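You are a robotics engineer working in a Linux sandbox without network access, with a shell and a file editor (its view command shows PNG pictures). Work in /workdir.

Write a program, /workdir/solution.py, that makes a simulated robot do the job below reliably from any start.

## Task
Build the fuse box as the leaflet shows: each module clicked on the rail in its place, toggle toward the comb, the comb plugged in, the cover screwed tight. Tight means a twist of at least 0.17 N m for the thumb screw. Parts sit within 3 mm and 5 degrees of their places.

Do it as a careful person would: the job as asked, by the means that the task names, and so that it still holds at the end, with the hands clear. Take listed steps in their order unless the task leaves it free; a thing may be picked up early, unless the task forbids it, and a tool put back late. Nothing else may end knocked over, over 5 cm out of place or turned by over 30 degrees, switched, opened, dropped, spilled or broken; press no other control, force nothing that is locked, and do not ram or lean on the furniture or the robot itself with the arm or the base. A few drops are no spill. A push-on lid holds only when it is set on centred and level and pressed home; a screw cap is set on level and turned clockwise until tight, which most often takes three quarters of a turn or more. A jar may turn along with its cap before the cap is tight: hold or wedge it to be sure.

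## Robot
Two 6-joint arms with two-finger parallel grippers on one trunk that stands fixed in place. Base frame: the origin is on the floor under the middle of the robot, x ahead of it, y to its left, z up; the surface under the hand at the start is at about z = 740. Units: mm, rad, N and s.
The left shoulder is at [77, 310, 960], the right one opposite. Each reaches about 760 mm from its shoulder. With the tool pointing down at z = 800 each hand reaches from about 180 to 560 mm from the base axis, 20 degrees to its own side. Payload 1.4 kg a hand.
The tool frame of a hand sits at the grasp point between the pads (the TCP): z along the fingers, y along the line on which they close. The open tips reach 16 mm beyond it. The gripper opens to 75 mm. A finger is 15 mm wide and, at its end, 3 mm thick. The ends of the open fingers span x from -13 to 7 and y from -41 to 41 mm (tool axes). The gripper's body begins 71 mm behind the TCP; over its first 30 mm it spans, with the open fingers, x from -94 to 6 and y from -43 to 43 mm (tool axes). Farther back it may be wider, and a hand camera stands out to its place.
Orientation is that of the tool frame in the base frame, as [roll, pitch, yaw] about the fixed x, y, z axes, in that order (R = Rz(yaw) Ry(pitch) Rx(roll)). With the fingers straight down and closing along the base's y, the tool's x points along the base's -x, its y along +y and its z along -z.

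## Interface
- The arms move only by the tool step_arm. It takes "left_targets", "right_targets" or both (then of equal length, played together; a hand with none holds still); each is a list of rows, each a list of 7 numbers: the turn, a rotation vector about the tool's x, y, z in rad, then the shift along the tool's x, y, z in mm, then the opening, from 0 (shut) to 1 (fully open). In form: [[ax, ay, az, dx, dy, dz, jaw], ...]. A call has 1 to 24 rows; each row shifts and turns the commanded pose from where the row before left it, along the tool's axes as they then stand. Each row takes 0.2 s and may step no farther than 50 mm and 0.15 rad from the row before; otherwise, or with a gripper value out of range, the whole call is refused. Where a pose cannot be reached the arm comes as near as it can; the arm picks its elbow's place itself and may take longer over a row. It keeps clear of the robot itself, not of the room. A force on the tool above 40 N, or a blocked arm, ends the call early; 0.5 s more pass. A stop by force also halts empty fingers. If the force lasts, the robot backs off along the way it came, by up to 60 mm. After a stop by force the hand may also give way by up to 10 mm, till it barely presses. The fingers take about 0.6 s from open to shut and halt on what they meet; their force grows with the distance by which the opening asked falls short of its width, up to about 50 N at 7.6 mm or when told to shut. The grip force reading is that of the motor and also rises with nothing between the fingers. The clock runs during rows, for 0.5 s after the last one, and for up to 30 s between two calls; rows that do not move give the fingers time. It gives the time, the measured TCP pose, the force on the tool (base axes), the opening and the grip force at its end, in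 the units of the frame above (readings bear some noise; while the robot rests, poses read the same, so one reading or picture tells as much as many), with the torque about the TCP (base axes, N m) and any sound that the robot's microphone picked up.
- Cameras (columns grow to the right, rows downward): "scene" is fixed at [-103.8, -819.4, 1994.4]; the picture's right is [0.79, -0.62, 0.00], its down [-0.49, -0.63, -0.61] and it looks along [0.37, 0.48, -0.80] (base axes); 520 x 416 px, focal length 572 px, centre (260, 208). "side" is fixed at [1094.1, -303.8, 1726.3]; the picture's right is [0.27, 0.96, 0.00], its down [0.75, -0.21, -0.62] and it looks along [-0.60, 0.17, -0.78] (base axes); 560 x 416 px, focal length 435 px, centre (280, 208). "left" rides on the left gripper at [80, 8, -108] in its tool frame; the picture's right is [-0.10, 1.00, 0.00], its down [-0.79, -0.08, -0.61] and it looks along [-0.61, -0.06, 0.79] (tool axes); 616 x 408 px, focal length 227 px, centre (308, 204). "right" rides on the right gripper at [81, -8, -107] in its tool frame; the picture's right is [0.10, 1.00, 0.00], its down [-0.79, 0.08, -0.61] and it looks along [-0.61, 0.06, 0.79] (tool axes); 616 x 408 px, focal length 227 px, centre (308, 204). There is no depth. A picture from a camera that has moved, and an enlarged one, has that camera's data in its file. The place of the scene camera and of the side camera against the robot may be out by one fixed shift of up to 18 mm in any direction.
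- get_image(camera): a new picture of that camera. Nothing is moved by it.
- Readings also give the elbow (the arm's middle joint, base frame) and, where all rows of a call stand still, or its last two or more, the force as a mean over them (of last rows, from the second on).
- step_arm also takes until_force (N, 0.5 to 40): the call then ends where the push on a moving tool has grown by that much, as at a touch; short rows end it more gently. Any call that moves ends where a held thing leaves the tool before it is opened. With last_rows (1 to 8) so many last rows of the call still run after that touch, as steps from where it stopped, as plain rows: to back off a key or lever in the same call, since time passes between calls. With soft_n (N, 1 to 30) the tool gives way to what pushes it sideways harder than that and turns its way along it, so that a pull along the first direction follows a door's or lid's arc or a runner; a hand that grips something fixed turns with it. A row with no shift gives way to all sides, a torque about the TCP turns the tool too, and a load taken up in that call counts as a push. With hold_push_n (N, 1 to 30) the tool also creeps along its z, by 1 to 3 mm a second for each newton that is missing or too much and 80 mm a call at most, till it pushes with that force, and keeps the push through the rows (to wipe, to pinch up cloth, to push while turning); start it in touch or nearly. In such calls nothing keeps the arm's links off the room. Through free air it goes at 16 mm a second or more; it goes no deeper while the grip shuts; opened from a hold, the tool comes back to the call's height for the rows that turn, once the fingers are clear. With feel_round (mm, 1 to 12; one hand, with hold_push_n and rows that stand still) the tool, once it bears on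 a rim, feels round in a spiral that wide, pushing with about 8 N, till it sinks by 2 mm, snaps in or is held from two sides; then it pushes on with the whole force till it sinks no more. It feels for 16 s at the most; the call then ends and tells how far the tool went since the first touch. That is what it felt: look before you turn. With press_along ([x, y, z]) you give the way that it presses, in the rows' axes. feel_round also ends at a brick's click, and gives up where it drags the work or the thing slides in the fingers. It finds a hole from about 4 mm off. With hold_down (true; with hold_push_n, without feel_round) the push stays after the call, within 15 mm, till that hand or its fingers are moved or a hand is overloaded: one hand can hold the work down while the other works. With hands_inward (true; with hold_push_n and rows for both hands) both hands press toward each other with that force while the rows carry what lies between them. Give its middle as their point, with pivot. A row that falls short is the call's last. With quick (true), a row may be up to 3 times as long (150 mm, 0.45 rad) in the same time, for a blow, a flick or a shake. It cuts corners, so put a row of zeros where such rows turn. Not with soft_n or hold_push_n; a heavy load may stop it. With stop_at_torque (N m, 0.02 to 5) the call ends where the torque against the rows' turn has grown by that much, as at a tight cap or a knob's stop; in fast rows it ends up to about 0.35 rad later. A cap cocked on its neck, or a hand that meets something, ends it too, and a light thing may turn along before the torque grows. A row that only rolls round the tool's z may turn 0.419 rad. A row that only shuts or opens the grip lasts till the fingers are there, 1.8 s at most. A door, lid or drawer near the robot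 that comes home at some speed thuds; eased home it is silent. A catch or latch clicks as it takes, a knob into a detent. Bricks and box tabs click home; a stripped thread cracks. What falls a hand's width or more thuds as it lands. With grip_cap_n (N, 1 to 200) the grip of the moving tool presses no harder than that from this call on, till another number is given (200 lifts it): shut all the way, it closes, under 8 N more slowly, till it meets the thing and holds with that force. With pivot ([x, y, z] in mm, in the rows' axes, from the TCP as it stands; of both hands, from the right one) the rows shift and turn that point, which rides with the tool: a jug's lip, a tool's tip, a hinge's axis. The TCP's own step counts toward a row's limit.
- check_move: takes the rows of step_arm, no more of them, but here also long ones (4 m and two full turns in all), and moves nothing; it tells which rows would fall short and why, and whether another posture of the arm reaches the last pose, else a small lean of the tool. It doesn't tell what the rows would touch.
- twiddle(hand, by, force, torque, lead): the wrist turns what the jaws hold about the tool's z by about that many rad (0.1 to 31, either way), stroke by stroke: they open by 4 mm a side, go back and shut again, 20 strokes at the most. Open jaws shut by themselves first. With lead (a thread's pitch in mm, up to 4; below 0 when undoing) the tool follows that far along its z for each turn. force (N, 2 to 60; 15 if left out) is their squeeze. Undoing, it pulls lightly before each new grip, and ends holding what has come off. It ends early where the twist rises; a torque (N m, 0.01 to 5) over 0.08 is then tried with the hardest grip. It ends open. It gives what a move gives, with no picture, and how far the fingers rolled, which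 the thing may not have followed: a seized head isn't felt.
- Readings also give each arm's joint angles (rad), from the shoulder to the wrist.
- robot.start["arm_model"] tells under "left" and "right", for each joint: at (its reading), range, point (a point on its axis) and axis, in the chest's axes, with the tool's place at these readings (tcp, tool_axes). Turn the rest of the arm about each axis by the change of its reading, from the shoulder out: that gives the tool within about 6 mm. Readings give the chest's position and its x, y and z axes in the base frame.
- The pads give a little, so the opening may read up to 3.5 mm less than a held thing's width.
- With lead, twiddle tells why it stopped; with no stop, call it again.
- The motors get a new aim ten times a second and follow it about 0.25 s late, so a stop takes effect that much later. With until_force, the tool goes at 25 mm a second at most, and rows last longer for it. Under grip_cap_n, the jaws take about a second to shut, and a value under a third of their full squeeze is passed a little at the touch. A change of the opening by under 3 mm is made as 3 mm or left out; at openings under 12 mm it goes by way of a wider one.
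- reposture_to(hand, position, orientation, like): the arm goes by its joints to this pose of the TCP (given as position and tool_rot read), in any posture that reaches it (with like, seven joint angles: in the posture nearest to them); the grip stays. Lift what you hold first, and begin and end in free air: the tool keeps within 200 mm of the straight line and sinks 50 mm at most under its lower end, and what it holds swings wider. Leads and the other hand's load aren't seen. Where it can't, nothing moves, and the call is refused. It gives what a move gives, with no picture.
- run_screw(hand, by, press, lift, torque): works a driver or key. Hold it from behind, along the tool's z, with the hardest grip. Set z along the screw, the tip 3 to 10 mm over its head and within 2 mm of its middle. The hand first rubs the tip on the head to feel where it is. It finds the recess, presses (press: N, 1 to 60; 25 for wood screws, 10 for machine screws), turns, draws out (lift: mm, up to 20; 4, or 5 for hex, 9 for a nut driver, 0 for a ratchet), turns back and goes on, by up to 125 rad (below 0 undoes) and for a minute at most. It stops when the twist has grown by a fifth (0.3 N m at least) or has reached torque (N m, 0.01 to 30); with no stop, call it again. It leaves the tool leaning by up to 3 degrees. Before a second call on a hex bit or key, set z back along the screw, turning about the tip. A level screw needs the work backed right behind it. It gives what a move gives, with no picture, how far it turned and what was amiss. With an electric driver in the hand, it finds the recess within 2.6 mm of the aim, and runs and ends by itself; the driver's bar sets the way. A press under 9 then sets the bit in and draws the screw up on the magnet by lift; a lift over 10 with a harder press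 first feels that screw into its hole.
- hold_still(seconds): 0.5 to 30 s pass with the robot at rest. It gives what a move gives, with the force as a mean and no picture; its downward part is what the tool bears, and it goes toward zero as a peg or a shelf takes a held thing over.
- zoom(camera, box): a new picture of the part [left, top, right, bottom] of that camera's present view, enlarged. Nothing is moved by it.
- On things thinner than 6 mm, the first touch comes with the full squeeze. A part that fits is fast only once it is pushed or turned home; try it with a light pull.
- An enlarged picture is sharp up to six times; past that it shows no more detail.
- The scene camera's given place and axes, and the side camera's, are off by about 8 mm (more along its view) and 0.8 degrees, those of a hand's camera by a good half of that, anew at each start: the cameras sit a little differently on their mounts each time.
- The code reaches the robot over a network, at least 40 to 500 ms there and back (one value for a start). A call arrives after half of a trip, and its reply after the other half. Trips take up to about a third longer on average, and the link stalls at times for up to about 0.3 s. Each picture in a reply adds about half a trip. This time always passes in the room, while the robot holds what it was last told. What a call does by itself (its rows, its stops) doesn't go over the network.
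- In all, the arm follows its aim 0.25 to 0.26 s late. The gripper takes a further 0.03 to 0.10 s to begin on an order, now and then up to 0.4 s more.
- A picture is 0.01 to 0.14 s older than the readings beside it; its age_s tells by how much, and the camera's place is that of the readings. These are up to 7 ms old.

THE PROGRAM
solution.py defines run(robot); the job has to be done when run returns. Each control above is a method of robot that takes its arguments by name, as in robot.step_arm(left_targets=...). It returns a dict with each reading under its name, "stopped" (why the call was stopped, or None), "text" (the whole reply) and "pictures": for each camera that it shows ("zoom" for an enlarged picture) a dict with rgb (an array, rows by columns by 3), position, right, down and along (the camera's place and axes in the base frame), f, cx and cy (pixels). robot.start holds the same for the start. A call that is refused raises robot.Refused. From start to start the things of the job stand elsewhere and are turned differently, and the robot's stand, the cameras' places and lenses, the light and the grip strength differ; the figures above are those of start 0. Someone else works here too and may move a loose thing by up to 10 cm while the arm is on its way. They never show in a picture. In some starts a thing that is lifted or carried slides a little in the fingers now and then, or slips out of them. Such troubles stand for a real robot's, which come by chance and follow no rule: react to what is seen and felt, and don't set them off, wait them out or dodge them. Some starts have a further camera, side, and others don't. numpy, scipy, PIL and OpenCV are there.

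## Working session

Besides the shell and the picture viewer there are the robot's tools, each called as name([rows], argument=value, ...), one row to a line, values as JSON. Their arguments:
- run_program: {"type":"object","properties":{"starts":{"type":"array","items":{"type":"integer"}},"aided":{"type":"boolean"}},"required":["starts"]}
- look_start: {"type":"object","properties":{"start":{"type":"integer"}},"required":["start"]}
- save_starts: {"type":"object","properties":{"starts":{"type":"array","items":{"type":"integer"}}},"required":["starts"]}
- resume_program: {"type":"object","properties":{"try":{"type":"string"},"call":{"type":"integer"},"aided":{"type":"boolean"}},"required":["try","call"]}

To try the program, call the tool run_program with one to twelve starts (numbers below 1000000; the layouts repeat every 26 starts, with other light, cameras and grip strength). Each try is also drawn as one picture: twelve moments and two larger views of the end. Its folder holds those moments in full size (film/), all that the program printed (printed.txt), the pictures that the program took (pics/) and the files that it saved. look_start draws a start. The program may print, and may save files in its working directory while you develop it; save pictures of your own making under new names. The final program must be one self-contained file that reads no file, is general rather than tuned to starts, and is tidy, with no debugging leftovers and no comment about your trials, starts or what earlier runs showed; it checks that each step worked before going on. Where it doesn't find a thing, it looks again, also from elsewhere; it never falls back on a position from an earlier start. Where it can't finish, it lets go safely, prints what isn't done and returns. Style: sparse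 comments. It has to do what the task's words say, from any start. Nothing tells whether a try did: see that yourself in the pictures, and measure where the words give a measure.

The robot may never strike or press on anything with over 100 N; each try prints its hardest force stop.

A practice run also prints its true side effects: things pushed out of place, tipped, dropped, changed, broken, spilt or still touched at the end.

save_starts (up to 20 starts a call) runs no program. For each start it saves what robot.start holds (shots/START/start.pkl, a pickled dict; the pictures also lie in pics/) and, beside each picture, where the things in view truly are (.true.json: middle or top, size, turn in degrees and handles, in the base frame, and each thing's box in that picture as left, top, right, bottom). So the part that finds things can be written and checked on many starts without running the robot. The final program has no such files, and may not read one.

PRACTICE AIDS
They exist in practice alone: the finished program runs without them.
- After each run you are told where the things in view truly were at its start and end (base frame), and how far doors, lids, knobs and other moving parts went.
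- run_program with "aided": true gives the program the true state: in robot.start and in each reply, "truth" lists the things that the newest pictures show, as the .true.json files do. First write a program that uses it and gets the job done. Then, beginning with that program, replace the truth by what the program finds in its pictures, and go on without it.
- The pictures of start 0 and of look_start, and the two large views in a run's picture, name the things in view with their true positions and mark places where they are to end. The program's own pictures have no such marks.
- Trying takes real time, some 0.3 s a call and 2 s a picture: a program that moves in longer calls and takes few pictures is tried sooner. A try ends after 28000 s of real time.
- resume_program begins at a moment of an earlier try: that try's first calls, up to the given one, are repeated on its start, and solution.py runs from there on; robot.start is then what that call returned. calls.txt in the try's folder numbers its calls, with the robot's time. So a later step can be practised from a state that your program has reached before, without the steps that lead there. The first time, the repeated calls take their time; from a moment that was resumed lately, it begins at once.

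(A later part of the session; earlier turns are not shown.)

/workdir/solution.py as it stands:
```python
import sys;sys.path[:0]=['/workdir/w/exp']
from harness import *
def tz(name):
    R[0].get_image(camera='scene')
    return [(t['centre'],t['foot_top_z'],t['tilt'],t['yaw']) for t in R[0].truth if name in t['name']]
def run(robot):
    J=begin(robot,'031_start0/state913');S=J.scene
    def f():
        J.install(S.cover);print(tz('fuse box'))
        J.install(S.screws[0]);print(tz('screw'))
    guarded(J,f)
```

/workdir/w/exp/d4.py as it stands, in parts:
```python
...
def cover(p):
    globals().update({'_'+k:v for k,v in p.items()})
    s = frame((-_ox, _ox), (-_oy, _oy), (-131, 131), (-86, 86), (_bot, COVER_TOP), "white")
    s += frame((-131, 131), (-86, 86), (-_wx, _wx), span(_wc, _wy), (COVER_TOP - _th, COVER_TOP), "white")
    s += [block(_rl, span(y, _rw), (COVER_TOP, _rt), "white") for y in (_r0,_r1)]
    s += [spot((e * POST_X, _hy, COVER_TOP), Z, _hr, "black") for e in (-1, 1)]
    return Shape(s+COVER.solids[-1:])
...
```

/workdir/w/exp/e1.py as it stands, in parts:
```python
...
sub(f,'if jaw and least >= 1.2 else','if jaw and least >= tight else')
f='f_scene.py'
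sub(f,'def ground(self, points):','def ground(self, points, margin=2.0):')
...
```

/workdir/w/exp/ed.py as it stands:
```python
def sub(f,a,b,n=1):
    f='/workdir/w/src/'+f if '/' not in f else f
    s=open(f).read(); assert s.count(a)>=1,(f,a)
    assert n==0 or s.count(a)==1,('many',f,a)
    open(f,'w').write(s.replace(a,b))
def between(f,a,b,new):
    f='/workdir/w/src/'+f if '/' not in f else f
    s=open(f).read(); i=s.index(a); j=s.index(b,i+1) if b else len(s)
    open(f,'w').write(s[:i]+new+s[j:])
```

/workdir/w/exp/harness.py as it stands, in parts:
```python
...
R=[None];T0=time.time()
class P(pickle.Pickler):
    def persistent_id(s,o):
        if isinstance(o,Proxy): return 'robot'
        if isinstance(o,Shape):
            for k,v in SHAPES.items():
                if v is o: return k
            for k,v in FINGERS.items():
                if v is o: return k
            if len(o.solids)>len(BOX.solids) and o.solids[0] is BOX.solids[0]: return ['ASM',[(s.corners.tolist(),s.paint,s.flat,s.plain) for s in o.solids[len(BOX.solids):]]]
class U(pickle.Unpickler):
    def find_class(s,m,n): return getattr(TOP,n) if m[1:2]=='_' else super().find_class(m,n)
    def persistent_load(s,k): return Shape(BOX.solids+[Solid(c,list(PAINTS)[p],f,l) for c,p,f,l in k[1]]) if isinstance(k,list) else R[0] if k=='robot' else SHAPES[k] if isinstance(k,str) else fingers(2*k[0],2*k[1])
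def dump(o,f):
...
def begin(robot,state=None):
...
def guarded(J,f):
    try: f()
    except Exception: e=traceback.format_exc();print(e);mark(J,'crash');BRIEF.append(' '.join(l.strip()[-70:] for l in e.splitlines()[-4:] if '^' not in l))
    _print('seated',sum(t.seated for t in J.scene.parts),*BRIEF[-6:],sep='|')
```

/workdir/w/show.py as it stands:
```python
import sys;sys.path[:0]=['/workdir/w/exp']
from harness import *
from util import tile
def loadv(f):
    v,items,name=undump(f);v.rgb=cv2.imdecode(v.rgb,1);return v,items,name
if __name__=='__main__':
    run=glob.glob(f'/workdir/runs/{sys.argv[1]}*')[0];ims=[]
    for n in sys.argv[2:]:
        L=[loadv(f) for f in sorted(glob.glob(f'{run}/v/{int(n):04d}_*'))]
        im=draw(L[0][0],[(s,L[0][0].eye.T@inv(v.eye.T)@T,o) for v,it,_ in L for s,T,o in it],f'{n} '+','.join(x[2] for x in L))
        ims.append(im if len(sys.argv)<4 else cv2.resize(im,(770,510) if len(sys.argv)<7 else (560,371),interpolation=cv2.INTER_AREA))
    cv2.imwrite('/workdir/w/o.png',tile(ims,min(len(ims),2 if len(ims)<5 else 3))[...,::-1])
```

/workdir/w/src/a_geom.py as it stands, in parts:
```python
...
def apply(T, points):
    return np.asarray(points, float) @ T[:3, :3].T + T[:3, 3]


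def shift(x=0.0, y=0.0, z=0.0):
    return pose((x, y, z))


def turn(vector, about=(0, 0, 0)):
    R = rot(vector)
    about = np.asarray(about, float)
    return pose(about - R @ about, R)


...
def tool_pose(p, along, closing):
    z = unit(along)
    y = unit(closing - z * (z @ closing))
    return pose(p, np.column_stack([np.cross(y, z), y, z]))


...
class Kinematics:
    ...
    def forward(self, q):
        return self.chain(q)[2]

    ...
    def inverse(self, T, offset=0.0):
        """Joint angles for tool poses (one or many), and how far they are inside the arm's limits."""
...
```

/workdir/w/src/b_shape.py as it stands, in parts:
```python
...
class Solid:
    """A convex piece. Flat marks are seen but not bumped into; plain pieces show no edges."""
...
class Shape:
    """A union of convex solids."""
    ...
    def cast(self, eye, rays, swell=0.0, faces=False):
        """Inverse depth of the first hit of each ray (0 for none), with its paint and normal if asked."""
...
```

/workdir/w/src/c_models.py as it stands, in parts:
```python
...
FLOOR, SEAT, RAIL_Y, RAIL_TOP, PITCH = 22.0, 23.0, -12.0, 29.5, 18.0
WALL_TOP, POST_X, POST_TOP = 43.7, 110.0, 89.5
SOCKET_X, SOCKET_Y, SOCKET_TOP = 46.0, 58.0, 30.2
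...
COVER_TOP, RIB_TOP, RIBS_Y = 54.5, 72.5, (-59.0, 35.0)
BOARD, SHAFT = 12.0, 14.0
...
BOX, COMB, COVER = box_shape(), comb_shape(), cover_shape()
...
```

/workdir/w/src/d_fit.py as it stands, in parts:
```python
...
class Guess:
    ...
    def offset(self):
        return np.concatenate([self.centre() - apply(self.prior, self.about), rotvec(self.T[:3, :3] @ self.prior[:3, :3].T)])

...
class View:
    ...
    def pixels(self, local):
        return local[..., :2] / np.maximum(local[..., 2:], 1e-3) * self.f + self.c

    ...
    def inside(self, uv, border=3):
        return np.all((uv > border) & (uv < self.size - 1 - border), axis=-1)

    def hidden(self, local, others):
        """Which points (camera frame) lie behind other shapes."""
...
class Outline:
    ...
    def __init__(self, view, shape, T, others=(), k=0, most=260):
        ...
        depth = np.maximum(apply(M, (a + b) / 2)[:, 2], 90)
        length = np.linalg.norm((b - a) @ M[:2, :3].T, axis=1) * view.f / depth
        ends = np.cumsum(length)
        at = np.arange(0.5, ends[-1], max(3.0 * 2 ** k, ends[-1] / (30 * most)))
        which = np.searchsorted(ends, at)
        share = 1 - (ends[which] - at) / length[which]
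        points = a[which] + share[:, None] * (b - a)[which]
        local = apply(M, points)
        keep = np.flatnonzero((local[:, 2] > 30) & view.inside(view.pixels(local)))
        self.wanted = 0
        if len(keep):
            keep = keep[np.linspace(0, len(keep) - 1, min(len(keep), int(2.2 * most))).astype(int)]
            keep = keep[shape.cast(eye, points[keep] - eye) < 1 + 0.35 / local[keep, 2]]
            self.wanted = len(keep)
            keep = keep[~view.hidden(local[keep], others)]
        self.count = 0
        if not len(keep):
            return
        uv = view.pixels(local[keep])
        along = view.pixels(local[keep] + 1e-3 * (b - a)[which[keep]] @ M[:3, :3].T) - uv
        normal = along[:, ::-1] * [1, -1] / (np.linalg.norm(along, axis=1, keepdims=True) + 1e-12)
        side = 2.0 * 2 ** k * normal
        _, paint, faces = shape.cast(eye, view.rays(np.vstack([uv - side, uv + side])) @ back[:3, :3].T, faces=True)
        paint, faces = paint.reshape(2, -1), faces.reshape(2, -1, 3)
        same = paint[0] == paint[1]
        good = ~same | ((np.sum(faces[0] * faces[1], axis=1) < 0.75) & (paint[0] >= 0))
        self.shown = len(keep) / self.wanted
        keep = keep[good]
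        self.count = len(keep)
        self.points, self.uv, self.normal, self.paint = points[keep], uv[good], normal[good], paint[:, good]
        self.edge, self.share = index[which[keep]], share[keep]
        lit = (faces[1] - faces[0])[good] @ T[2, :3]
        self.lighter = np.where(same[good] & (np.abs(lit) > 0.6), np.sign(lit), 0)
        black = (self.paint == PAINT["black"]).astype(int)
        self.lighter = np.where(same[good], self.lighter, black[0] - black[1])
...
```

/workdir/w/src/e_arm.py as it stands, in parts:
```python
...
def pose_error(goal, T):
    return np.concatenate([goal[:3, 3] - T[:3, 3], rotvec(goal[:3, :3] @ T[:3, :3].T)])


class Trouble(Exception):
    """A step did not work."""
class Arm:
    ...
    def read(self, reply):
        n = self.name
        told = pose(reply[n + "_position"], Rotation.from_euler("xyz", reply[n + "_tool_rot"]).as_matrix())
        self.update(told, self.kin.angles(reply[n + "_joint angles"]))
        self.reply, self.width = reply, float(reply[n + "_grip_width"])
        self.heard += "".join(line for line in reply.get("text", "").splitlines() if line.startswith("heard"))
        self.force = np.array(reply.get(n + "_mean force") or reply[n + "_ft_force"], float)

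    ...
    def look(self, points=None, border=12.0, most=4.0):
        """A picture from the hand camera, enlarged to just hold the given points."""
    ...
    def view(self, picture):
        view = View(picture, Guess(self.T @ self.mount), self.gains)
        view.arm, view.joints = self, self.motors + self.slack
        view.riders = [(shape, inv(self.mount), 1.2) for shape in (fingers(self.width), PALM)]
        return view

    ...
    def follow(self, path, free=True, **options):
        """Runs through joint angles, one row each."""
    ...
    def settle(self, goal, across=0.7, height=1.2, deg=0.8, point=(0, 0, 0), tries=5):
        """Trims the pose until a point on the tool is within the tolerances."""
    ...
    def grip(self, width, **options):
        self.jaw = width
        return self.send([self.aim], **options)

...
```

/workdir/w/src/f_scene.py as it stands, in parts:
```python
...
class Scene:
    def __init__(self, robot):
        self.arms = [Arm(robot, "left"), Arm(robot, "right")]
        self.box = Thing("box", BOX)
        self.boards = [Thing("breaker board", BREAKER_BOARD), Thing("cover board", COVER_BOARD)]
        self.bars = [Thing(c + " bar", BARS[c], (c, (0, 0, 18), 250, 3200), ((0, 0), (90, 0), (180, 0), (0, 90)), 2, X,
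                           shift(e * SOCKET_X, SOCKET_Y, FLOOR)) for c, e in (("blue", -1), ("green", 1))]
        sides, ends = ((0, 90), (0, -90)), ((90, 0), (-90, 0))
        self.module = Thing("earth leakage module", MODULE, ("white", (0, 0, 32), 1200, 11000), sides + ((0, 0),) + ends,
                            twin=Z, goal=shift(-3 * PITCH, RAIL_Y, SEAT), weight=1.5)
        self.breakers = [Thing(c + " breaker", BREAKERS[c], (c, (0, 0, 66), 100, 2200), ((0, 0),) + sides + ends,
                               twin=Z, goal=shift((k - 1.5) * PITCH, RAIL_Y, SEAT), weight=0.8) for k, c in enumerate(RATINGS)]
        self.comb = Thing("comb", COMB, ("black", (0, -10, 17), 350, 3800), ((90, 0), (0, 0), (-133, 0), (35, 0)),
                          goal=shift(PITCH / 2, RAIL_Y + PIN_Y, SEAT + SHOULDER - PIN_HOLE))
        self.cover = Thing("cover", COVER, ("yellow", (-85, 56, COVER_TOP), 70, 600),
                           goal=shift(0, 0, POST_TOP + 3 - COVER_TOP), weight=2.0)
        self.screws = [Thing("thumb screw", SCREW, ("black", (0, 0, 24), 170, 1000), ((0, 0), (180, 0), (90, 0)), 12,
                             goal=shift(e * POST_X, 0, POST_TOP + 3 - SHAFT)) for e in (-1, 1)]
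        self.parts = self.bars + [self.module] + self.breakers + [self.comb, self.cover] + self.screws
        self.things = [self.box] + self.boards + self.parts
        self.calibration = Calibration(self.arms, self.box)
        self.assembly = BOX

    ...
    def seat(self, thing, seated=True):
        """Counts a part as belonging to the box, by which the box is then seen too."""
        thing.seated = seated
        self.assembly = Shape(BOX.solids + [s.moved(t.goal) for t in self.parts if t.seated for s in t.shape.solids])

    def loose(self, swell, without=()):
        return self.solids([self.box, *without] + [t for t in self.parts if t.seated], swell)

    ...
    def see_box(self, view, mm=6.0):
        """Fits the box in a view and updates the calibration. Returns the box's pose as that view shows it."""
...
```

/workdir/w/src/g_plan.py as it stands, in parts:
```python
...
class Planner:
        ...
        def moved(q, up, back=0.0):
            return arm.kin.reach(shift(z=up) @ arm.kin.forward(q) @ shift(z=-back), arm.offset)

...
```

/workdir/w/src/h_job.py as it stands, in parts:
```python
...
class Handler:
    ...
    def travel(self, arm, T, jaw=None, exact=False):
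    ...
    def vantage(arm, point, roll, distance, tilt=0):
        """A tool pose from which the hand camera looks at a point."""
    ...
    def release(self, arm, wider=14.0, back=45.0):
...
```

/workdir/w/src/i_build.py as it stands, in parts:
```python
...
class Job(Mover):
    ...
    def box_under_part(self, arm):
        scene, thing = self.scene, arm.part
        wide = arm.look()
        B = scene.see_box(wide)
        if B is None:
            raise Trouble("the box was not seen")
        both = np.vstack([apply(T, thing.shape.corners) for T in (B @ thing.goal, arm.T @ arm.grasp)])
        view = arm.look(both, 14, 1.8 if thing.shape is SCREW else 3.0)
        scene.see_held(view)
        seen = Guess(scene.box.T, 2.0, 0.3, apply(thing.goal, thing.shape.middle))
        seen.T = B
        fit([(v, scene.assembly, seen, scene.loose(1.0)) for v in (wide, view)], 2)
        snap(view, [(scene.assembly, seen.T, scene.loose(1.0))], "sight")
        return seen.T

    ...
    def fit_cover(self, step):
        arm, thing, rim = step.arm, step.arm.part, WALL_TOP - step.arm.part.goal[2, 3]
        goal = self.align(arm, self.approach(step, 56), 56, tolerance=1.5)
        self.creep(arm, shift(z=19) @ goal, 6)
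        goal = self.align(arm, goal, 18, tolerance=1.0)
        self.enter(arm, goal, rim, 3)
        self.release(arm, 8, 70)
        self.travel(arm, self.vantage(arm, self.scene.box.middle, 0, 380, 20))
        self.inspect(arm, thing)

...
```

```bash
cd /workdir/runs; cat $(ls -d 0*|tail -1)/log.txt | grep -v '^\S* held' | cut -c1-150
```

```text
[913] resume gap left 0.44 14.3
[913] resume gap right 2.9 19.9
[913] chain cover ['right 6.2 fit']
[919] around cover board 0.47 139 0.02 [-5.5 -9.4  1.1]
[919] track cover 0.77 [-4.7 -4.3 -1.9] z 741.9
[921] track cover 0.7 [-0.1  1.3 -0.8] z 741.2
[929] at grasp [ 0.   0.7 -0.3 -0.8  0.3  0.5]
[930] closed cover 5.9 of 6.2
[933] chain cover ['right 6.2 fit']
[939] under cover 0.38 104 74.2 [-0.1 -0.2 -0.8  0.1 -0.3  0. ] [ 3.1 -3.9  1.4 -0.4  0.4  0. ]
[946] under cover 0.35 75 75.6 [-0.   0.  -0.1  0.  -0.  -0. ] [ 1.  -1.8  4.  -0.1  0.5  0.3]
[946] aligned 56 [ 2.4 -2.1 -2.  -0.3  0.2 -0.4]
[952] under cover 0.37 83 60.8 [ 0.  -0.  -0.1  0.   0.1  0. ] [ 0.8 -1.7  3.5 -0.2  0.5  0.4]
[952] aligned 56 [-0.7 -0.8  0.1 -0.3  0.4  0.2]
[958] under cover 0.45 63 159.6 [-0.1  0.   0.  -0.   0.   0. ] [ 1.1 -1.6  4.1  0.   0.   0.4]
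[958] aligned 18 [-0.3  0.9 -0.2 -0.2  0.3 -0.2]
[964] under cover 0.42 63 176.2 [-0.  -0.1 -0.   0.   0.   0. ] [ 0.2 -0.7  4.  -0.2  0.1  0.5]
[964] aligned 5.7 [ 1.8  0.4 -0.7 -0.5  0.6 -0.4]
[970] under cover 0.42 63 164.0 [-0. -0. -0.  0.  0.  0.] [ 0.7 -1.2  3.7 -0.1  0.2  0.3]
[970] aligned 5.7 [-1.4  1.6  0.2 -0.7  0.6  0. ]
[974] under cover 0.39 65 168.2 [-0.  0. -0. -0. -0.  0.] [ 0.4 -1.3  3.8 -0.   0.1  0.3]
[974] aligned 5.7 [ 0.3  0.3  0.  -0.8  0.7 -0.3]
[976] under cover 0.42 62 163.0 [ 0.  0. -0. -0.  0. -0.] [ 0.5 -1.3  3.7 -0.   0.1  0.3]
[976] aligned 5.7 [ 0.3  0.3  0.  -0.8  0.7 -0.2]
[977]   dip [0. 0. 0.] [-0.3  0.2  4.6 -0.9  0.8 -0.2] [-3.1 -6.1 -1.6]
[978]   feed 2.05 [-0.3  0.2  0.6 -0.1  0.3 -0.2] [ 6.2 11.8 -2.6]
[979]   feed -0.45 [-0.2  0.2 -0.2 -0.1  0.2 -0.2] [ 6.3 10.4 -1.4]
[980]   feed -2.95 [-0.1  0.4 -1.5  0.   0.2 -0.2] [ 6.4  9.5 -1.8]
[981]   feed -5.45 [ 0.   0.3 -2.  -0.   0.1 -0.1] [4.6 8.9 1.8]
[988] box not seen 0.0
[988] Traceback (most recent call last):
  File "/workdir/w/exp/harness.py", line 114, in guarded
    try: f()
         ~^^
  File "solution.py", line 9, in f
    J.install(S.cover);print(tz('fuse box'))
    ~~~~~~~~~^^^^^^^^^
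  File "/workdir/w/exp/harness.py", line 65, in g
    o=f(s,*a,**k);after(s,o,*a);return o
  File "/workdir/w/src/i_build.py", line 250, in install
    self.fit_cover(step)
    ~~~~~~~~~~~~~~^^^^^^
  File "/workdir/w/src/i_build.py", line 199, in fit_cover
    self.inspect(arm, thing)
    ~~~~~~~~~~~~^^^^^^^^^^^^
  File "/workdir/w/src/i_build.py", line 145, in inspect
    raise Trouble("the box was not seen")
e_arm.Trouble: the box was not seen

[988] == STATE crash t 1396.3 cpu 11.95 wall 113.63
```

```bash
cd /workdir/w; python3 show.py 037_start0 976 988
```

```text
(no output)
```

View /workdir/w/o.png

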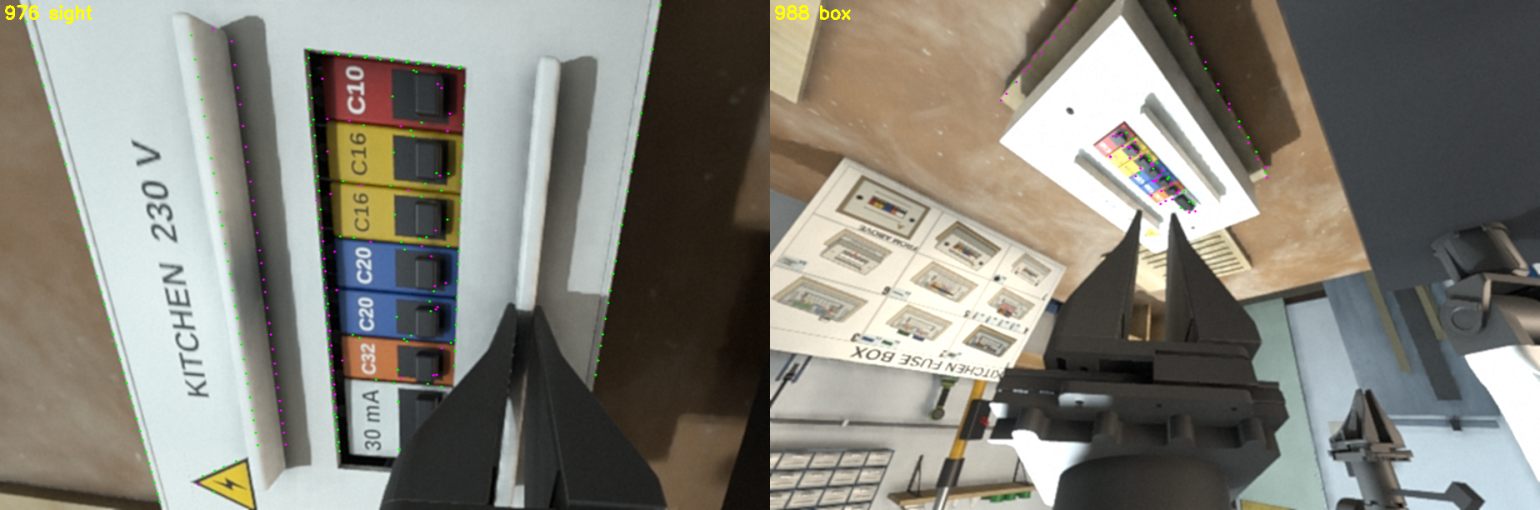

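```bash
cd /workdir/w/exp; python3 - <<'E'
from ed import *
between('d_fit.py','        keep = np.flatnonzero((local[:, 2] > 30)','        uv = view.pixels(local[keep])','''        framed = np.flatnonzero((local[:, 2] > 30) & view.inside(view.pixels(local)))
        self.count = 0
        if not len(framed):
            return
        for budget in (int(2.2 * most), 8 * most):
            keep = framed[np.linspace(0, len(framed) - 1, min(len(framed), budget)).astype(int)]
            keep = keep[shape.cast(eye, points[keep] - eye) < 1 + 0.35 / local[keep, 2]]
            facing = len(keep)
            keep = keep[~view.hidden(local[keep], others)]
            if len(keep) > facing / 4 or budget >= len(framed):
                break
        if not len(keep):
            return
''')
sub('d_fit.py',"len(keep) / self.wanted","len(keep) / facing")
sub('f_scene.py',"goal=shift(0, 0, POST_TOP + 3 - COVER_TOP)","goal=shift(0, 0, LID - COVER_TOP)")
sub('f_scene.py',"POST_TOP + 3 - SHAFT","LID - SHAFT")
sub('c_models.py',"WALL_TOP, POST_X, POST_TOP = 43.7, 110.0, 89.5","WALL_TOP, POST_X, POST_TOP, LID = 43.7, 110.0, 89.5, 91.8")
sub('i_build.py',"""        self.travel(arm, self.vantage(arm, self.scene.box.middle, 0, 380, 20))
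""","""        self.travel(arm, self.vantage(arm, self.scene.box.middle, 0, 380, 10))
""")
sub('i_build.py',"""        wide = arm.look()
        B = scene.see_box(wide)
        if B is None:
            raise Trouble("the box was not seen")
        others = scene.loose(1.0, [thing])""","""        B = scene.see_box(arm.look(apply(scene.box.T, BOX.corners), 30))
        if B is None:
            raise Trouble("the box was not seen")
        others = scene.loose(1.0, [thing])""")
E
cd /workdir; sed -i 's/J.install(S.screws\[0\])/J.install(S.screws[1])/' solution.py
```

```text
(no output)
```

resume_program(try="031_start0", call=913, aided=true)

```text
start 0: the program ran to its end; ended at 1449 s after 114 calls; force stops 0; side effects: fb screw1 is still touched; picture: runs/038_start0/film.png
truly, at the start (base frame, mm): fuse box middle [613.0, -129.0, 785.0], turned -88.0 degrees; neutral bar middle [628.0, 413.0, 754.0], turned -138.0 degrees; earth bar middle [695.0, 91.0, 754.0], turned -92.0 degrees; busbar comb middle [425.0, -260.0, 756.0], turned -73.0 degrees; fuse box cover middle [596.0, -546.0, 785.0], turned -93.0 degrees; earth leakage module middle [581.0, 152.0, 766.0], turned -97.0 degrees; rail breaker middle [405.0, 229.0, 792.0], turned -97.0 degrees; rail breaker middle [422.0, 372.0, 792.0], turned -97.0 degrees; rail breaker middle [527.0, 263.0, 792.0], turned -97.0 degrees; rail breaker middle [521.0, 215.0, 792.0], turned -97.0 degrees; rail breaker middle [417.0, 324.0, 792.0], turned -97.0 degrees; rail breaker middle [411.0, 277.0, 792.0], turned -97.0 degrees; thumb screw middle [383.0, -149.0, 755.0], turned -94.0 degrees; thumb screw middle [314.0, -272.0, 755.0], turned 6.0 degrees; cover board middle [516.0,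 -450.0, 754.0], turned -93.0 degrees; breaker board middle [508.0, 289.0, 749.0], turned -97.0 degrees
truly, at the end (base frame, mm): fuse box middle [344.0, -6.0, 785.0], turned -91.0 degrees; neutral bar middle [403.0, 39.0, 776.0], turned 89.0 degrees; earth bar middle [401.0, -53.0, 776.0], turned 89.0 degrees; busbar comb middle [296.0, -15.0, 817.0], turned -91.0 degrees; fuse box cover middle [344.0, -6.0, 813.0], turned -91.0 degrees; earth leakage module middle [333.0, 48.0, 803.0], turned -91.0 degrees; rail breaker middle [332.0, 21.0, 803.0], turned -91.0 degrees; rail breaker middle [332.0, 3.0, 803.0], turned -91.0 degrees; rail breaker middle [332.0, -15.0, 803.0], turned -91.0 degrees; rail breaker middle [331.0, -33.0, 803.0], turned -91.0 degrees; rail breaker middle [331.0, -51.0, 803.0], turned -91.0 degrees; rail breaker middle [331.0, -69.0, 803.0], turned -91.0 degrees; thumb screw middle [326.0, -364.0, 755.0], turned -104.0 degrees; thumb screw middle [342.0, -116.0, 838.0], turned 33.0 degrees; cover board middle [516.0, -450.0, 754.0], turned -93.0 degrees; breaker board middle [508.0, 289.0, 749.0], turned -97.0 degrees
seated|11
```

```bash
cd /workdir/runs; cat $(ls -d 0*|tail -1)/log.txt | grep -v '^\S* \(held\|under\)' | tail -n +8| cut -c1-150
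```

```text
[930] closed cover 5.9 of 6.2
[933] chain cover ['right 6.2 fit']
[947] aligned 56 [ 3.4 -0.5 -1.  -0.3  0.  -0.4]
[953] aligned 56 [-0.1  3.3 -0.5  0.3  0.  -0. ]
[959] aligned 56 [ 1.1  2.4 -0.2  0.2  0.   0. ]
[964] aligned 18 [-0.9  0.7  0.2  0.3  0.4  0.1]
[970] aligned 6.4 [-0.5 -0.6 -1.2 -0.7  0.6  0.1]
[974] aligned 6.4 [ 0.1  0.6  1.8 -0.3  0.4 -0. ]
[975]   dip [0. 0. 0.] [-0.7  0.2  5.8 -0.6  0.6  0. ] [-2.1 -6.9 -2.3]
[976]   feed 3.33 [-0.4  1.   3.5  0.1  0.1  0.1] [ 6.3 11.2 -2.9]
[977]   feed 0.83 [-0.2  1.2  3.4  0.1  0.1  0.1] [ 1.7  3.7 -1. ]
[978]   feed -1.67 [-0.   1.2 -0.1  0.2 -0.   0.1] [0.8 0.3 2.2]
[979]   feed -4.17 [-0.1  0.6 -1.2  0.1  0.   0.1] [-1.6 -0.6  2. ]
[986] box right 0.41 off [ 0.2 -2.2  0. ] [-2.7  4.5  4.7] surprise 1.1
[987] inspect cover 0.7 [ 0.8  0.6 -1.6  0.4  0.  -0. ]
[987] == STATE cover t 1394.6 cpu 13.89 wall 131.18
[988] [([344.0, -7.0, 785.0], [740.0, 829.0], 0, -91.0), ([344.0, -6.0, 813.0], [777.0, 848.0], 0, -91.0)]
[988] chain thumb screw ['right 24.4 fit']
[991] track thumb screw 0.62 [-7.4 -4.6  2.8] z 742.8
[993] track thumb screw 0.52 [-0.6  0.5 -1. ] z 741.8
[996] at grasp [ 0.2 -0.3 -0.1  0.1 -0.3 -0.1]
[997] closed thumb screw 23.3 of 24.4
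[1000] chain thumb screw ['right 24.4 fit']
[1004] box right 0.46 off [-1.5 -2.3 -0.4] [-1.9  2.8  2.8] surprise 0.9
[1012] box right 0.46 off [ 3.1 -1.   0.7] [ -2.2 -52.7   1.2] surprise 3.9
[1013] aligned 14.0 [ 0.8 -0.6 -0.5 -0.3  0.9 -0. ]
[1016] box right 0.46 off [6.  0.3 0.8] [ -2.8 -47.6   0.1] surprise 3.5
[1017] aligned 14.0 [ 0.7  0.4 -0.4 -0.1  1.1  0. ]
[1018]   dip [0. 0. 0.] [ 1.6  1.1 15.9  0.1  0.8 -0. ] [-6.  -4.5  4.1]
[1019]   feed 13.43 [ 0.1 -0.3 14.3 -0.1 -0.3 -0. ] [6.5 2.3 0.7]
[1020]   feed 10.93 [-1.  -0.7 10.6 -0.2  0.  -0. ] [0.  1.  4.3]
[1021]   feed 8.43 [-1.5 -0.8  7.3 -0.4  0.4 -0. ] [-2.6 -2.7  1.3]
[1022]   feed 5.93 [-1.6 -0.8  7.  -0.4  0.4 -0. ] [7.1 3.9 4.5]
[1023]   feed 3.43 [-1.6 -0.8  6.9 -0.4  0.4  0. ] [5.1 4.6 5.1]
[1024]   feed 0.93 [-1.5 -0.8  6.9 -0.4  0.4  0. ] [1.7 1.  8.7]
[1025] box right 0.41 off [-0.2  1.8 -1.4] [ 3.1 22.9 -0.8] surprise 2.1
[1026] screw at [-2.6 -2.   7.9 -0.9  1.5  0. ]
[1026] == STATE thumb screw t 1447.4 cpu 21.75 wall 217.63
[1027] [([326.0, -364.0, 755.0], [740.0, 770.0], 0, -104.0), ([342.0, -116.0, 838.0], [823.0, 853.0], 0, 33.0)]
```

```bash
cd /workdir/w; python3 show.py 038_start0 1012 1013 1025 1026
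```

```text
(no output)
```

View /workdir/w/o.png

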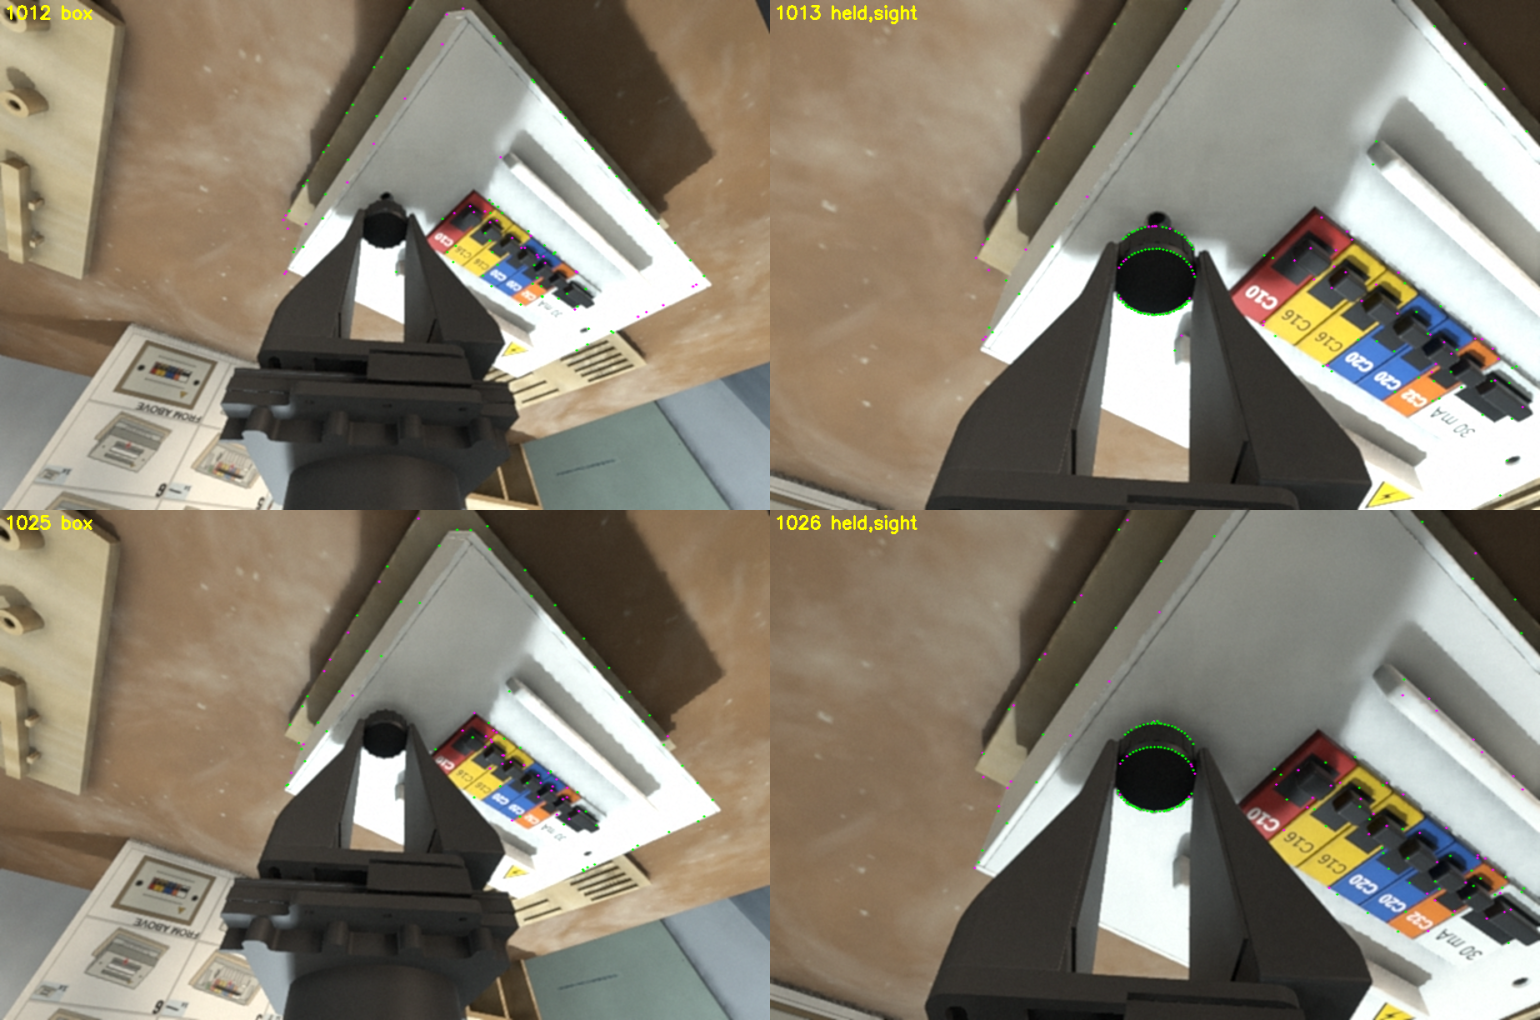

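```bash
cd /workdir/w/exp; tail -2 ../../runs/038_start0/calls.txt; python3 - <<'E'
from ed import *
sub('c_models.py',"89.5, 91.8","89.5, 91.2")
sub('f_scene.py',"""        self.assembly = Shape(BOX.solids + [s.moved(t.goal) for t in self.parts if t.seated for s in t.shape.solids])
""","""        solids = BOX.solids + [s.moved(t.goal) for t in self.parts if t.seated for s in t.shape.solids]
        if self.cover.seated:
            solids = [s for s in solids if (np.abs(s.corners).max(axis=0) > (129, 84, LID - 1)).any()]
        self.assembly = Shape(solids)
""")
sub('/workdir/w/exp/harness.py',"""            if len(o.solids)>len(BOX.solids) and o.solids[0] is BOX.solids[0]: return ['ASM',[(s.corners.tolist(),s.paint,s.flat,s.plain) for s in o.solids[len(BOX.solids):]]]""",
"""            if o.solids[0] is BOX.solids[0]: return ['ALL',[(s.corners.tolist(),s.paint,s.flat,s.plain) for s in o.solids[1:]]]""")
sub('/workdir/w/exp/harness.py',"Shape(BOX.solids+[Solid(c","Shape((BOX.solids[:1] if k[0]=='ALL' else BOX.solids)+[Solid(c")
E
cd /workdir; cat > solution.py <<'E'
import sys;sys.path[:0]=['/workdir/w/exp']
from harness import *
def tz(name):
    R[0].get_image(camera='scene')
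    return [(t['centre'],t['tilt'],t['yaw']) for t in R[0].truth if name in t['name'] and abs(t['centre'][1])<200]
def run(robot):
    J=begin(robot,'038_start0/state1026');S=J.scene;a=J.arms[1];R[0].n=1027
    def f():
        th=a.part;J.release(a,16,18)
        B=S.see_box(a.look());c=apply(B@th.goal,(0,0,SHAFT+6+16))
        T=tool_pose(c,-Z,a.T[:3,1]);T=T@turn(Z*(a.kin.inverse(T,a.offset)[0][5]-a.offset[5]))
        path=[a.kin.inverse(T@turn(Z*x),a.offset) for x in np.arange(-1.6,1.61,.1)]
        print('inside',np.array([p[1] for p in path])*10,path[0][0],path[-1][0]);path=[p[0] for p in path]
        for k in range(14):
            a.follow([a.kin.inverse(shift(z=3)@a.kin.forward(q),a.offset)[0] for q in path[len(path)//2 if k==0 else None::-1]])
            first=a.kin.forward(path[0]);print('back',pose_error(a.T,first)[:3])
            a.settle(first,1.2,1.5,1.5,tries=3)
            a.grip(0,grip_cap_n=8);w=a.width;out=[]
            for part in (path[1:17],path[17:]):
                a.follow(part,free=False)
                np.set_printoptions(precision=2)
                print(k,w,a.width,pose_error(a.T,a.kin.forward(part[-1]))[:3],a.force,'M',a.reply['right_moment'][2],((a.aim-a.motors)*1000).round())
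            a.grip(42);print(tz('screw'),tz('fuse box')[:1])
    guarded(J,f)
E
```

```text
1026 1448.7 s zoom
1027 1449.1 s get_image
```

resume_program(try="038_start0", call=1027, aided=true)

```text
start 0: the program ran to its end; ended at 1772 s after 141 calls; force stops 0; side effects: none; picture: runs/039_start0/film.png
truly, at the start (base frame, mm): fuse box middle [613.0, -129.0, 785.0], turned -88.0 degrees; neutral bar middle [628.0, 413.0, 754.0], turned -138.0 degrees; earth bar middle [695.0, 91.0, 754.0], turned -92.0 degrees; busbar comb middle [425.0, -260.0, 756.0], turned -73.0 degrees; fuse box cover middle [596.0, -546.0, 785.0], turned -93.0 degrees; earth leakage module middle [581.0, 152.0, 766.0], turned -97.0 degrees; rail breaker middle [405.0, 229.0, 792.0], turned -97.0 degrees; rail breaker middle [422.0, 372.0, 792.0], turned -97.0 degrees; rail breaker middle [527.0, 263.0, 792.0], turned -97.0 degrees; rail breaker middle [521.0, 215.0, 792.0], turned -97.0 degrees; rail breaker middle [417.0, 324.0, 792.0], turned -97.0 degrees; rail breaker middle [411.0, 277.0, 792.0], turned -97.0 degrees; thumb screw middle [383.0, -149.0, 755.0], turned -94.0 degrees; thumb screw middle [314.0, -272.0, 755.0], turned 6.0 degrees; cover board middle [516.0, -450.0, 754.0], turned -93.0 degrees; breaker board middle [508.0, 289.0, 749.0], turned -97.0 degrees
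truly, at the end (base frame, mm): fuse box middle [344.0, -7.0, 785.0], turned -91.0 degrees; neutral bar middle [403.0, 38.0, 776.0], turned 89.0 degrees; earth bar middle [401.0, -54.0, 776.0], turned 89.0 degrees; busbar comb middle [296.0, -15.0, 817.0], turned -92.0 degrees; fuse box cover middle [344.0, -6.0, 813.0], turned -91.0 degrees; earth leakage module middle [333.0, 48.0, 803.0], turned -91.0 degrees; rail breaker middle [332.0, 21.0, 803.0], turned -91.0 degrees; rail breaker middle [332.0, 3.0, 803.0], turned -91.0 degrees; rail breaker middle [331.0, -15.0, 803.0], turned -91.0 degrees; rail breaker middle [331.0, -33.0, 803.0], turned -91.0 degrees; rail breaker middle [331.0, -51.0, 803.0], turned -91.0 degrees; rail breaker middle [330.0, -69.0, 803.0], turned -91.0 degrees; thumb screw middle [326.0, -364.0, 755.0], turned -104.0 degrees; thumb screw middle [341.0, -117.0, 833.0], turned -75.0 degrees; cover board middle [516.0, -450.0, 754.0], turned -93.0 degrees; breaker board middle [508.0, 289.0, 749.0], turned -97.0 degrees
seated|11
```

```bash
cd /workdir/runs; cat $(ls -d 0*|tail -1)/log.txt | cut -c1-190
```

```text
[1026] resume gap left 5.62 14.3
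[1027] resume gap right 0.69 23.3
[1033] box right 0.42 off [-2.1  0.2 -0.6] [-4.3 19.5  3. ] surprise 1.4
[1033] inside [6.  6.4 6.3 6.3 6.2 6.2 6.1 6.1 6.  6.  5.9 5.9 5.9 5.8 5.8 5.8 5.8 5.8 5.8 5.9 5.9 5.9 6.  6.  6.1 6.1 6.2 6.2 6.3 6.4 6.4 6.5 5.8] [ 0.7  0.4  0.3 -0.7 -0.   1.4] [ 0.5  0.4
[1034] back [-0.1  1.   3.6]
[1038] 0 23.9 23.9 [ 1.17 -0.09  2.54] [-7.5 -4.7 -0.9] M 0.12 [ -5.  15.  -8.   2. -15. -26.]
[1039] 0 23.9 24.1 [ 0.02 -1.25 -0.48] [ 6.5  2.8 -2.5] M 0.1 [ -3. -29.  17. -14.  16. -31.]
[1042] [([342.0, -116.0, 838.0], 0, -150.0)] [([344.0, -6.0, 785.0], 0, -91.0)]
[1044] back [-1.24  0.19  4.33]
[1047] 1 24.4 24.4 [ 0.07 -0.44  0.57] [-8.3 -4.1 -0.1] M 0.11 [ -7.  21. -20.  13. -15. -24.]
[1048] 1 24.4 24.4 [-0.52 -0.34 -0.91] [ 4.2  3.3 -2. ] M 0.16 [ -4. -19.   3.   2.  10. -30.]
[1051] [([342.0, -116.0, 837.0], 0, 28.0)] [([344.0, -6.0, 785.0], 0, -91.0)]
[1053] back [ 0.4  -1.23  3.1 ]
[1056] 2 23.9 23.9 [ 0.3   0.28 -0.32] [-6.8 -5.  -1.5] M 0.17 [ -5.  22. -23.  20.  -2. -27.]
[1057] 2 23.9 23.9 [-0.23 -0.62 -1.6 ] [ 6.3  4.6 -0.8] M 0.16 [ -6. -30.  17. -11.   3. -30.]
[1060] [([342.0, -116.0, 837.0], 0, -155.0)] [([344.0, -6.0, 785.0], 0, -91.0)]
[1062] back [-1.83  0.23  2.48]
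[1065] 3 23.9 23.9 [-0.6  -0.62 -0.8 ] [-9.4 -4.2 -2. ] M 0.12 [ -4.  13. -17.   9.  -3. -27.]
[1066] 3 23.9 23.9 [-1.06  0.54 -2.2 ] [ 5.4  4.5 -2.5] M 0.14 [ -7. -26.   8.  -0.  -3. -32.]
[1069] [([342.0, -116.0, 837.0], 0, 22.0)] [([344.0, -6.0, 785.0], 0, -91.0)]
[1071] back [-0.32 -0.92  3.64]
[1074] 4 23.9 23.9 [ 1.24  0.42 -0.15] [-6.8 -3.2 -1.7] M 0.16 [ -4.  17. -20.  19.  -3. -29.]
[1075] 4 23.9 23.9 [ 0.19 -1.11 -1.3 ] [ 6.1  2.8 -1.4] M 0.15 [ -3. -22.   6.  -2.   3. -24.]
[1078] [([342.0, -116.0, 836.0], 0, -162.0)] [([344.0, -6.0, 785.0], 0, -91.0)]
[1080] back [-0.72  0.12  2.35]
[1084] 5 23.5 23.5 [0.3  0.3  0.34] [-5.5 -4.2 -0.2] M 0.12 [ -5.  19. -20.  14.   3. -27.]
[1085] 5 23.5 23.5 [-0.49 -0.42 -1.13] [5.6 4.  0.6] M 0.1 [ -6. -27.  15.  -9.   4. -29.]
[1088] [([342.0, -116.0, 836.0], 0, 14.0)] [([344.0, -6.0, 785.0], 0, -91.0)]
[1090] back [-1.35 -0.54  2.57]
[1093] 6 23.5 23.5 [ 1.2  -0.1  -0.72] [-5.7 -2.8 -2.1] M 0.14 [ -4.  16. -22.  19.  -5. -29.]
[1094] 6 23.5 23.5 [-0.43 -0.67 -2.04] [ 6.8  4.1 -1.7] M 0.13 [ -5. -24.   4.   2.   5. -21.]
[1097] [([342.0, -116.0, 835.0], 0, -168.0)] [([344.0, -6.0, 785.0], 0, -91.0)]
[1099] back [ 0.01 -0.14  3.52]
[1103] 7 23.7 23.7 [ 0.13 -0.24 -0.16] [-8.5 -4.3  0. ] M 0.17 [ -5.  13. -17.   8.  -4. -26.]
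[1104] 7 23.7 23.7 [-0.87 -0.51 -1.49] [5.9 2.8 0.7] M 0.14 [ -6. -24.   9.   1.   2. -27.]
[1107] [([341.0, -117.0, 835.0], 0, 12.0)] [([344.0, -7.0, 785.0], 0, -91.0)]
[1109] back [-1.17 -1.42  2.45]
[1112] 8 23.9 23.7 [ 0.36 -0.26 -0.7 ] [-7.8 -4.2 -1.8] M 0.11 [ -4.  10. -17.   9.  -4. -27.]
[1113] 8 23.9 23.7 [-0.5  -0.5  -2.01] [ 5.7  3.6 -1.5] M 0.13 [ -4. -34.  16.  -9.  -2. -33.]
[1116] [([341.0, -117.0, 835.0], 0, -167.0)] [([344.0, -7.0, 785.0], 0, -91.0)]
[1118] back [-0.19 -0.77  2.36]
[1122] 9 23.7 23.7 [ 0.29 -0.18 -0.63] [-7.7 -4.3 -1.2] M 0.14 [ -4.  13. -17.  13.  -4. -29.]
[1123] 9 23.7 23.7 [-0.76 -0.61 -1.84] [ 5.8  3.  -1.1] M 0.16 [ -4. -27.  10.   5.   1. -30.]
[1126] [([341.0, -117.0, 834.0], 0, 12.0)] [([344.0, -7.0, 785.0], 0, -91.0)]
[1128] back [-2.26 -1.16  2.5 ]
[1133] 10 23.5 23.5 [-0.03 -0.34 -0.9 ] [-3.4 -1.2 -0.7] M 0.11 [ -6.   9. -16.  11.  -3. -28.]
[1134] 10 23.5 23.5 [-1.02 -0.09 -2.16] [ 6.5  2.9 -0.4] M 0.16 [ -7. -26.  10.   0.  -1. -19.]
[1137] [([341.0, -117.0, 834.0], 0, -170.0)] [([344.0, -7.0, 785.0], 0, -91.0)]
[1139] back [-2.46 -1.14  0.34]
[1143] 11 23.9 23.9 [-0.86 -0.14  0.7 ] [-6.6 -5.4  1. ] M 0.11 [ -8.   8.  -9.  -2.   2. -24.]
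[1144] 11 23.9 23.9 [-1.49  0.05 -0.84] [5.8 3.2 0.3] M 0.12 [ -7. -25.  13.  -2.  10. -25.]
[1147] [([341.0, -117.0, 833.0], 0, 11.0)] [([344.0, -7.0, 785.0], 0, -91.0)]
[1149] back [-3.37 -1.55  0.38]
[1152] 12 23.7 23.5 [ 0.61 -0.5   0.62] [-7.6 -4.4  0.1] M 0.32 [ -7.   7.  -9.   1.  -5. -40.]
[1153] 12 23.7 23.7 [-0.96 -0.21 -0.73] [ 6.1  3.6 -0.4] M 0.27 [ -7. -30.  15.  -4.  -3. -41.]
[1156] [([341.0, -117.0, 833.0], 0, -72.0)] [([344.0, -7.0, 785.0], 0, -91.0)]
[1158] back [-0.94 -1.27  1.72]
[1163] 13 23.5 23.7 [ 0.35 -0.4  -0.34] [-7.2 -3.7 -0.2] M 0.2 [ -6.   9. -16.   9.  -5. -37.]
[1164] 13 23.5 23.9 [-0.96 -0.27 -1.8 ] [ 6.   4.  -0.4] M 0.26 [ -6. -31.  13.  -2.  -1. -34.]
[1167] [([341.0, -117.0, 833.0], 0, -75.0)] [([344.0, -7.0, 785.0], 0, -91.0)]
```

```bash
cd /workdir; python3 - <<'E'
s=open('solution.py').read()
s=s.replace("np.arange(-1.6,1.61,.1)","np.arange(-1.82,1.83,.13)").replace("for k in range(14):","for k,g in enumerate([8]*12+[12,16,22,28,36,48,48]):").replace("grip_cap_n=8","grip_cap_n=g")
s=s.replace("for part in (path[1:17],path[17:]):","for part in ((path[1:10],path[10:19],path[19:]) if k>9 else [path[1:]]):").replace("print(k,w,a.width,","print(k,g,a.width,a.reply['right_finger_force'],").replace("a.grip(42);print(","a.grip(42);k>8 and print(")
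s=s.replace("print('inside',np.array([p[1] for p in path])*10,path[0][0],path[-1][0]);","").replace(";print('back',pose_error(a.T,first)[:3])","")
open('solution.py','w').write(s)
E
sed -i "s/^    try: f()$/    try: f();mark(J,'end')/" w/exp/harness.py
```

```text
(no output)
```

resume_program(try="038_start0", call=1027, aided=true)

```text
start 0: the program ran to its end; ended at 1867 s after 183 calls; force stops 0; side effects: fb cover is still touched; picture: runs/040_start0/film.png
truly, at the start (base frame, mm): fuse box middle [613.0, -129.0, 785.0], turned -88.0 degrees; neutral bar middle [628.0, 413.0, 754.0], turned -138.0 degrees; earth bar middle [695.0, 91.0, 754.0], turned -92.0 degrees; busbar comb middle [425.0, -260.0, 756.0], turned -73.0 degrees; fuse box cover middle [596.0, -546.0, 785.0], turned -93.0 degrees; earth leakage module middle [581.0, 152.0, 766.0], turned -97.0 degrees; rail breaker middle [405.0, 229.0, 792.0], turned -97.0 degrees; rail breaker middle [422.0, 372.0, 792.0], turned -97.0 degrees; rail breaker middle [527.0, 263.0, 792.0], turned -97.0 degrees; rail breaker middle [521.0, 215.0, 792.0], turned -97.0 degrees; rail breaker middle [417.0, 324.0, 792.0], turned -97.0 degrees; rail breaker middle [411.0, 277.0, 792.0], turned -97.0 degrees; thumb screw middle [383.0, -149.0, 755.0], turned -94.0 degrees; thumb screw middle [314.0, -272.0, 755.0], turned 6.0 degrees; cover board middle [516.0, -450.0, 754.0], turned -93.0 degrees; breaker board middle [508.0, 289.0, 749.0], turned -97.0 degrees
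truly, at the end (base frame, mm): fuse box middle [321.0, -27.0, 785.0], turned -37.0 degrees; fuse box cover middle [320.0, -27.0, 813.0], turned -37.0 degrees; earth leakage module middle [270.0, -4.0, 803.0], turned -37.0 degrees; rail breaker middle [292.0, -21.0, 803.0], turned -37.0 degrees; rail breaker middle [306.0, -31.0, 803.0], turned -37.0 degrees; rail breaker middle [320.0, -42.0, 803.0], turned -37.0 degrees; rail breaker middle [335.0, -53.0, 803.0], turned -37.0 degrees; rail breaker middle [349.0, -64.0, 803.0], turned -37.0 degrees; rail breaker middle [363.0, -75.0, 804.0], turned -37.0 degrees; thumb screw middle [326.0, -364.0, 755.0], turned -104.0 degrees; thumb screw middle [408.0, -94.0, 833.0], turned 27.0 degrees; cover board middle [516.0, -450.0, 754.0], turned -93.0 degrees; breaker board middle [508.0, 289.0, 749.0], turned -97.0 degrees
seated|11|[1183]STOP right stopped in row 14 (right hand): the held thing left the too
```

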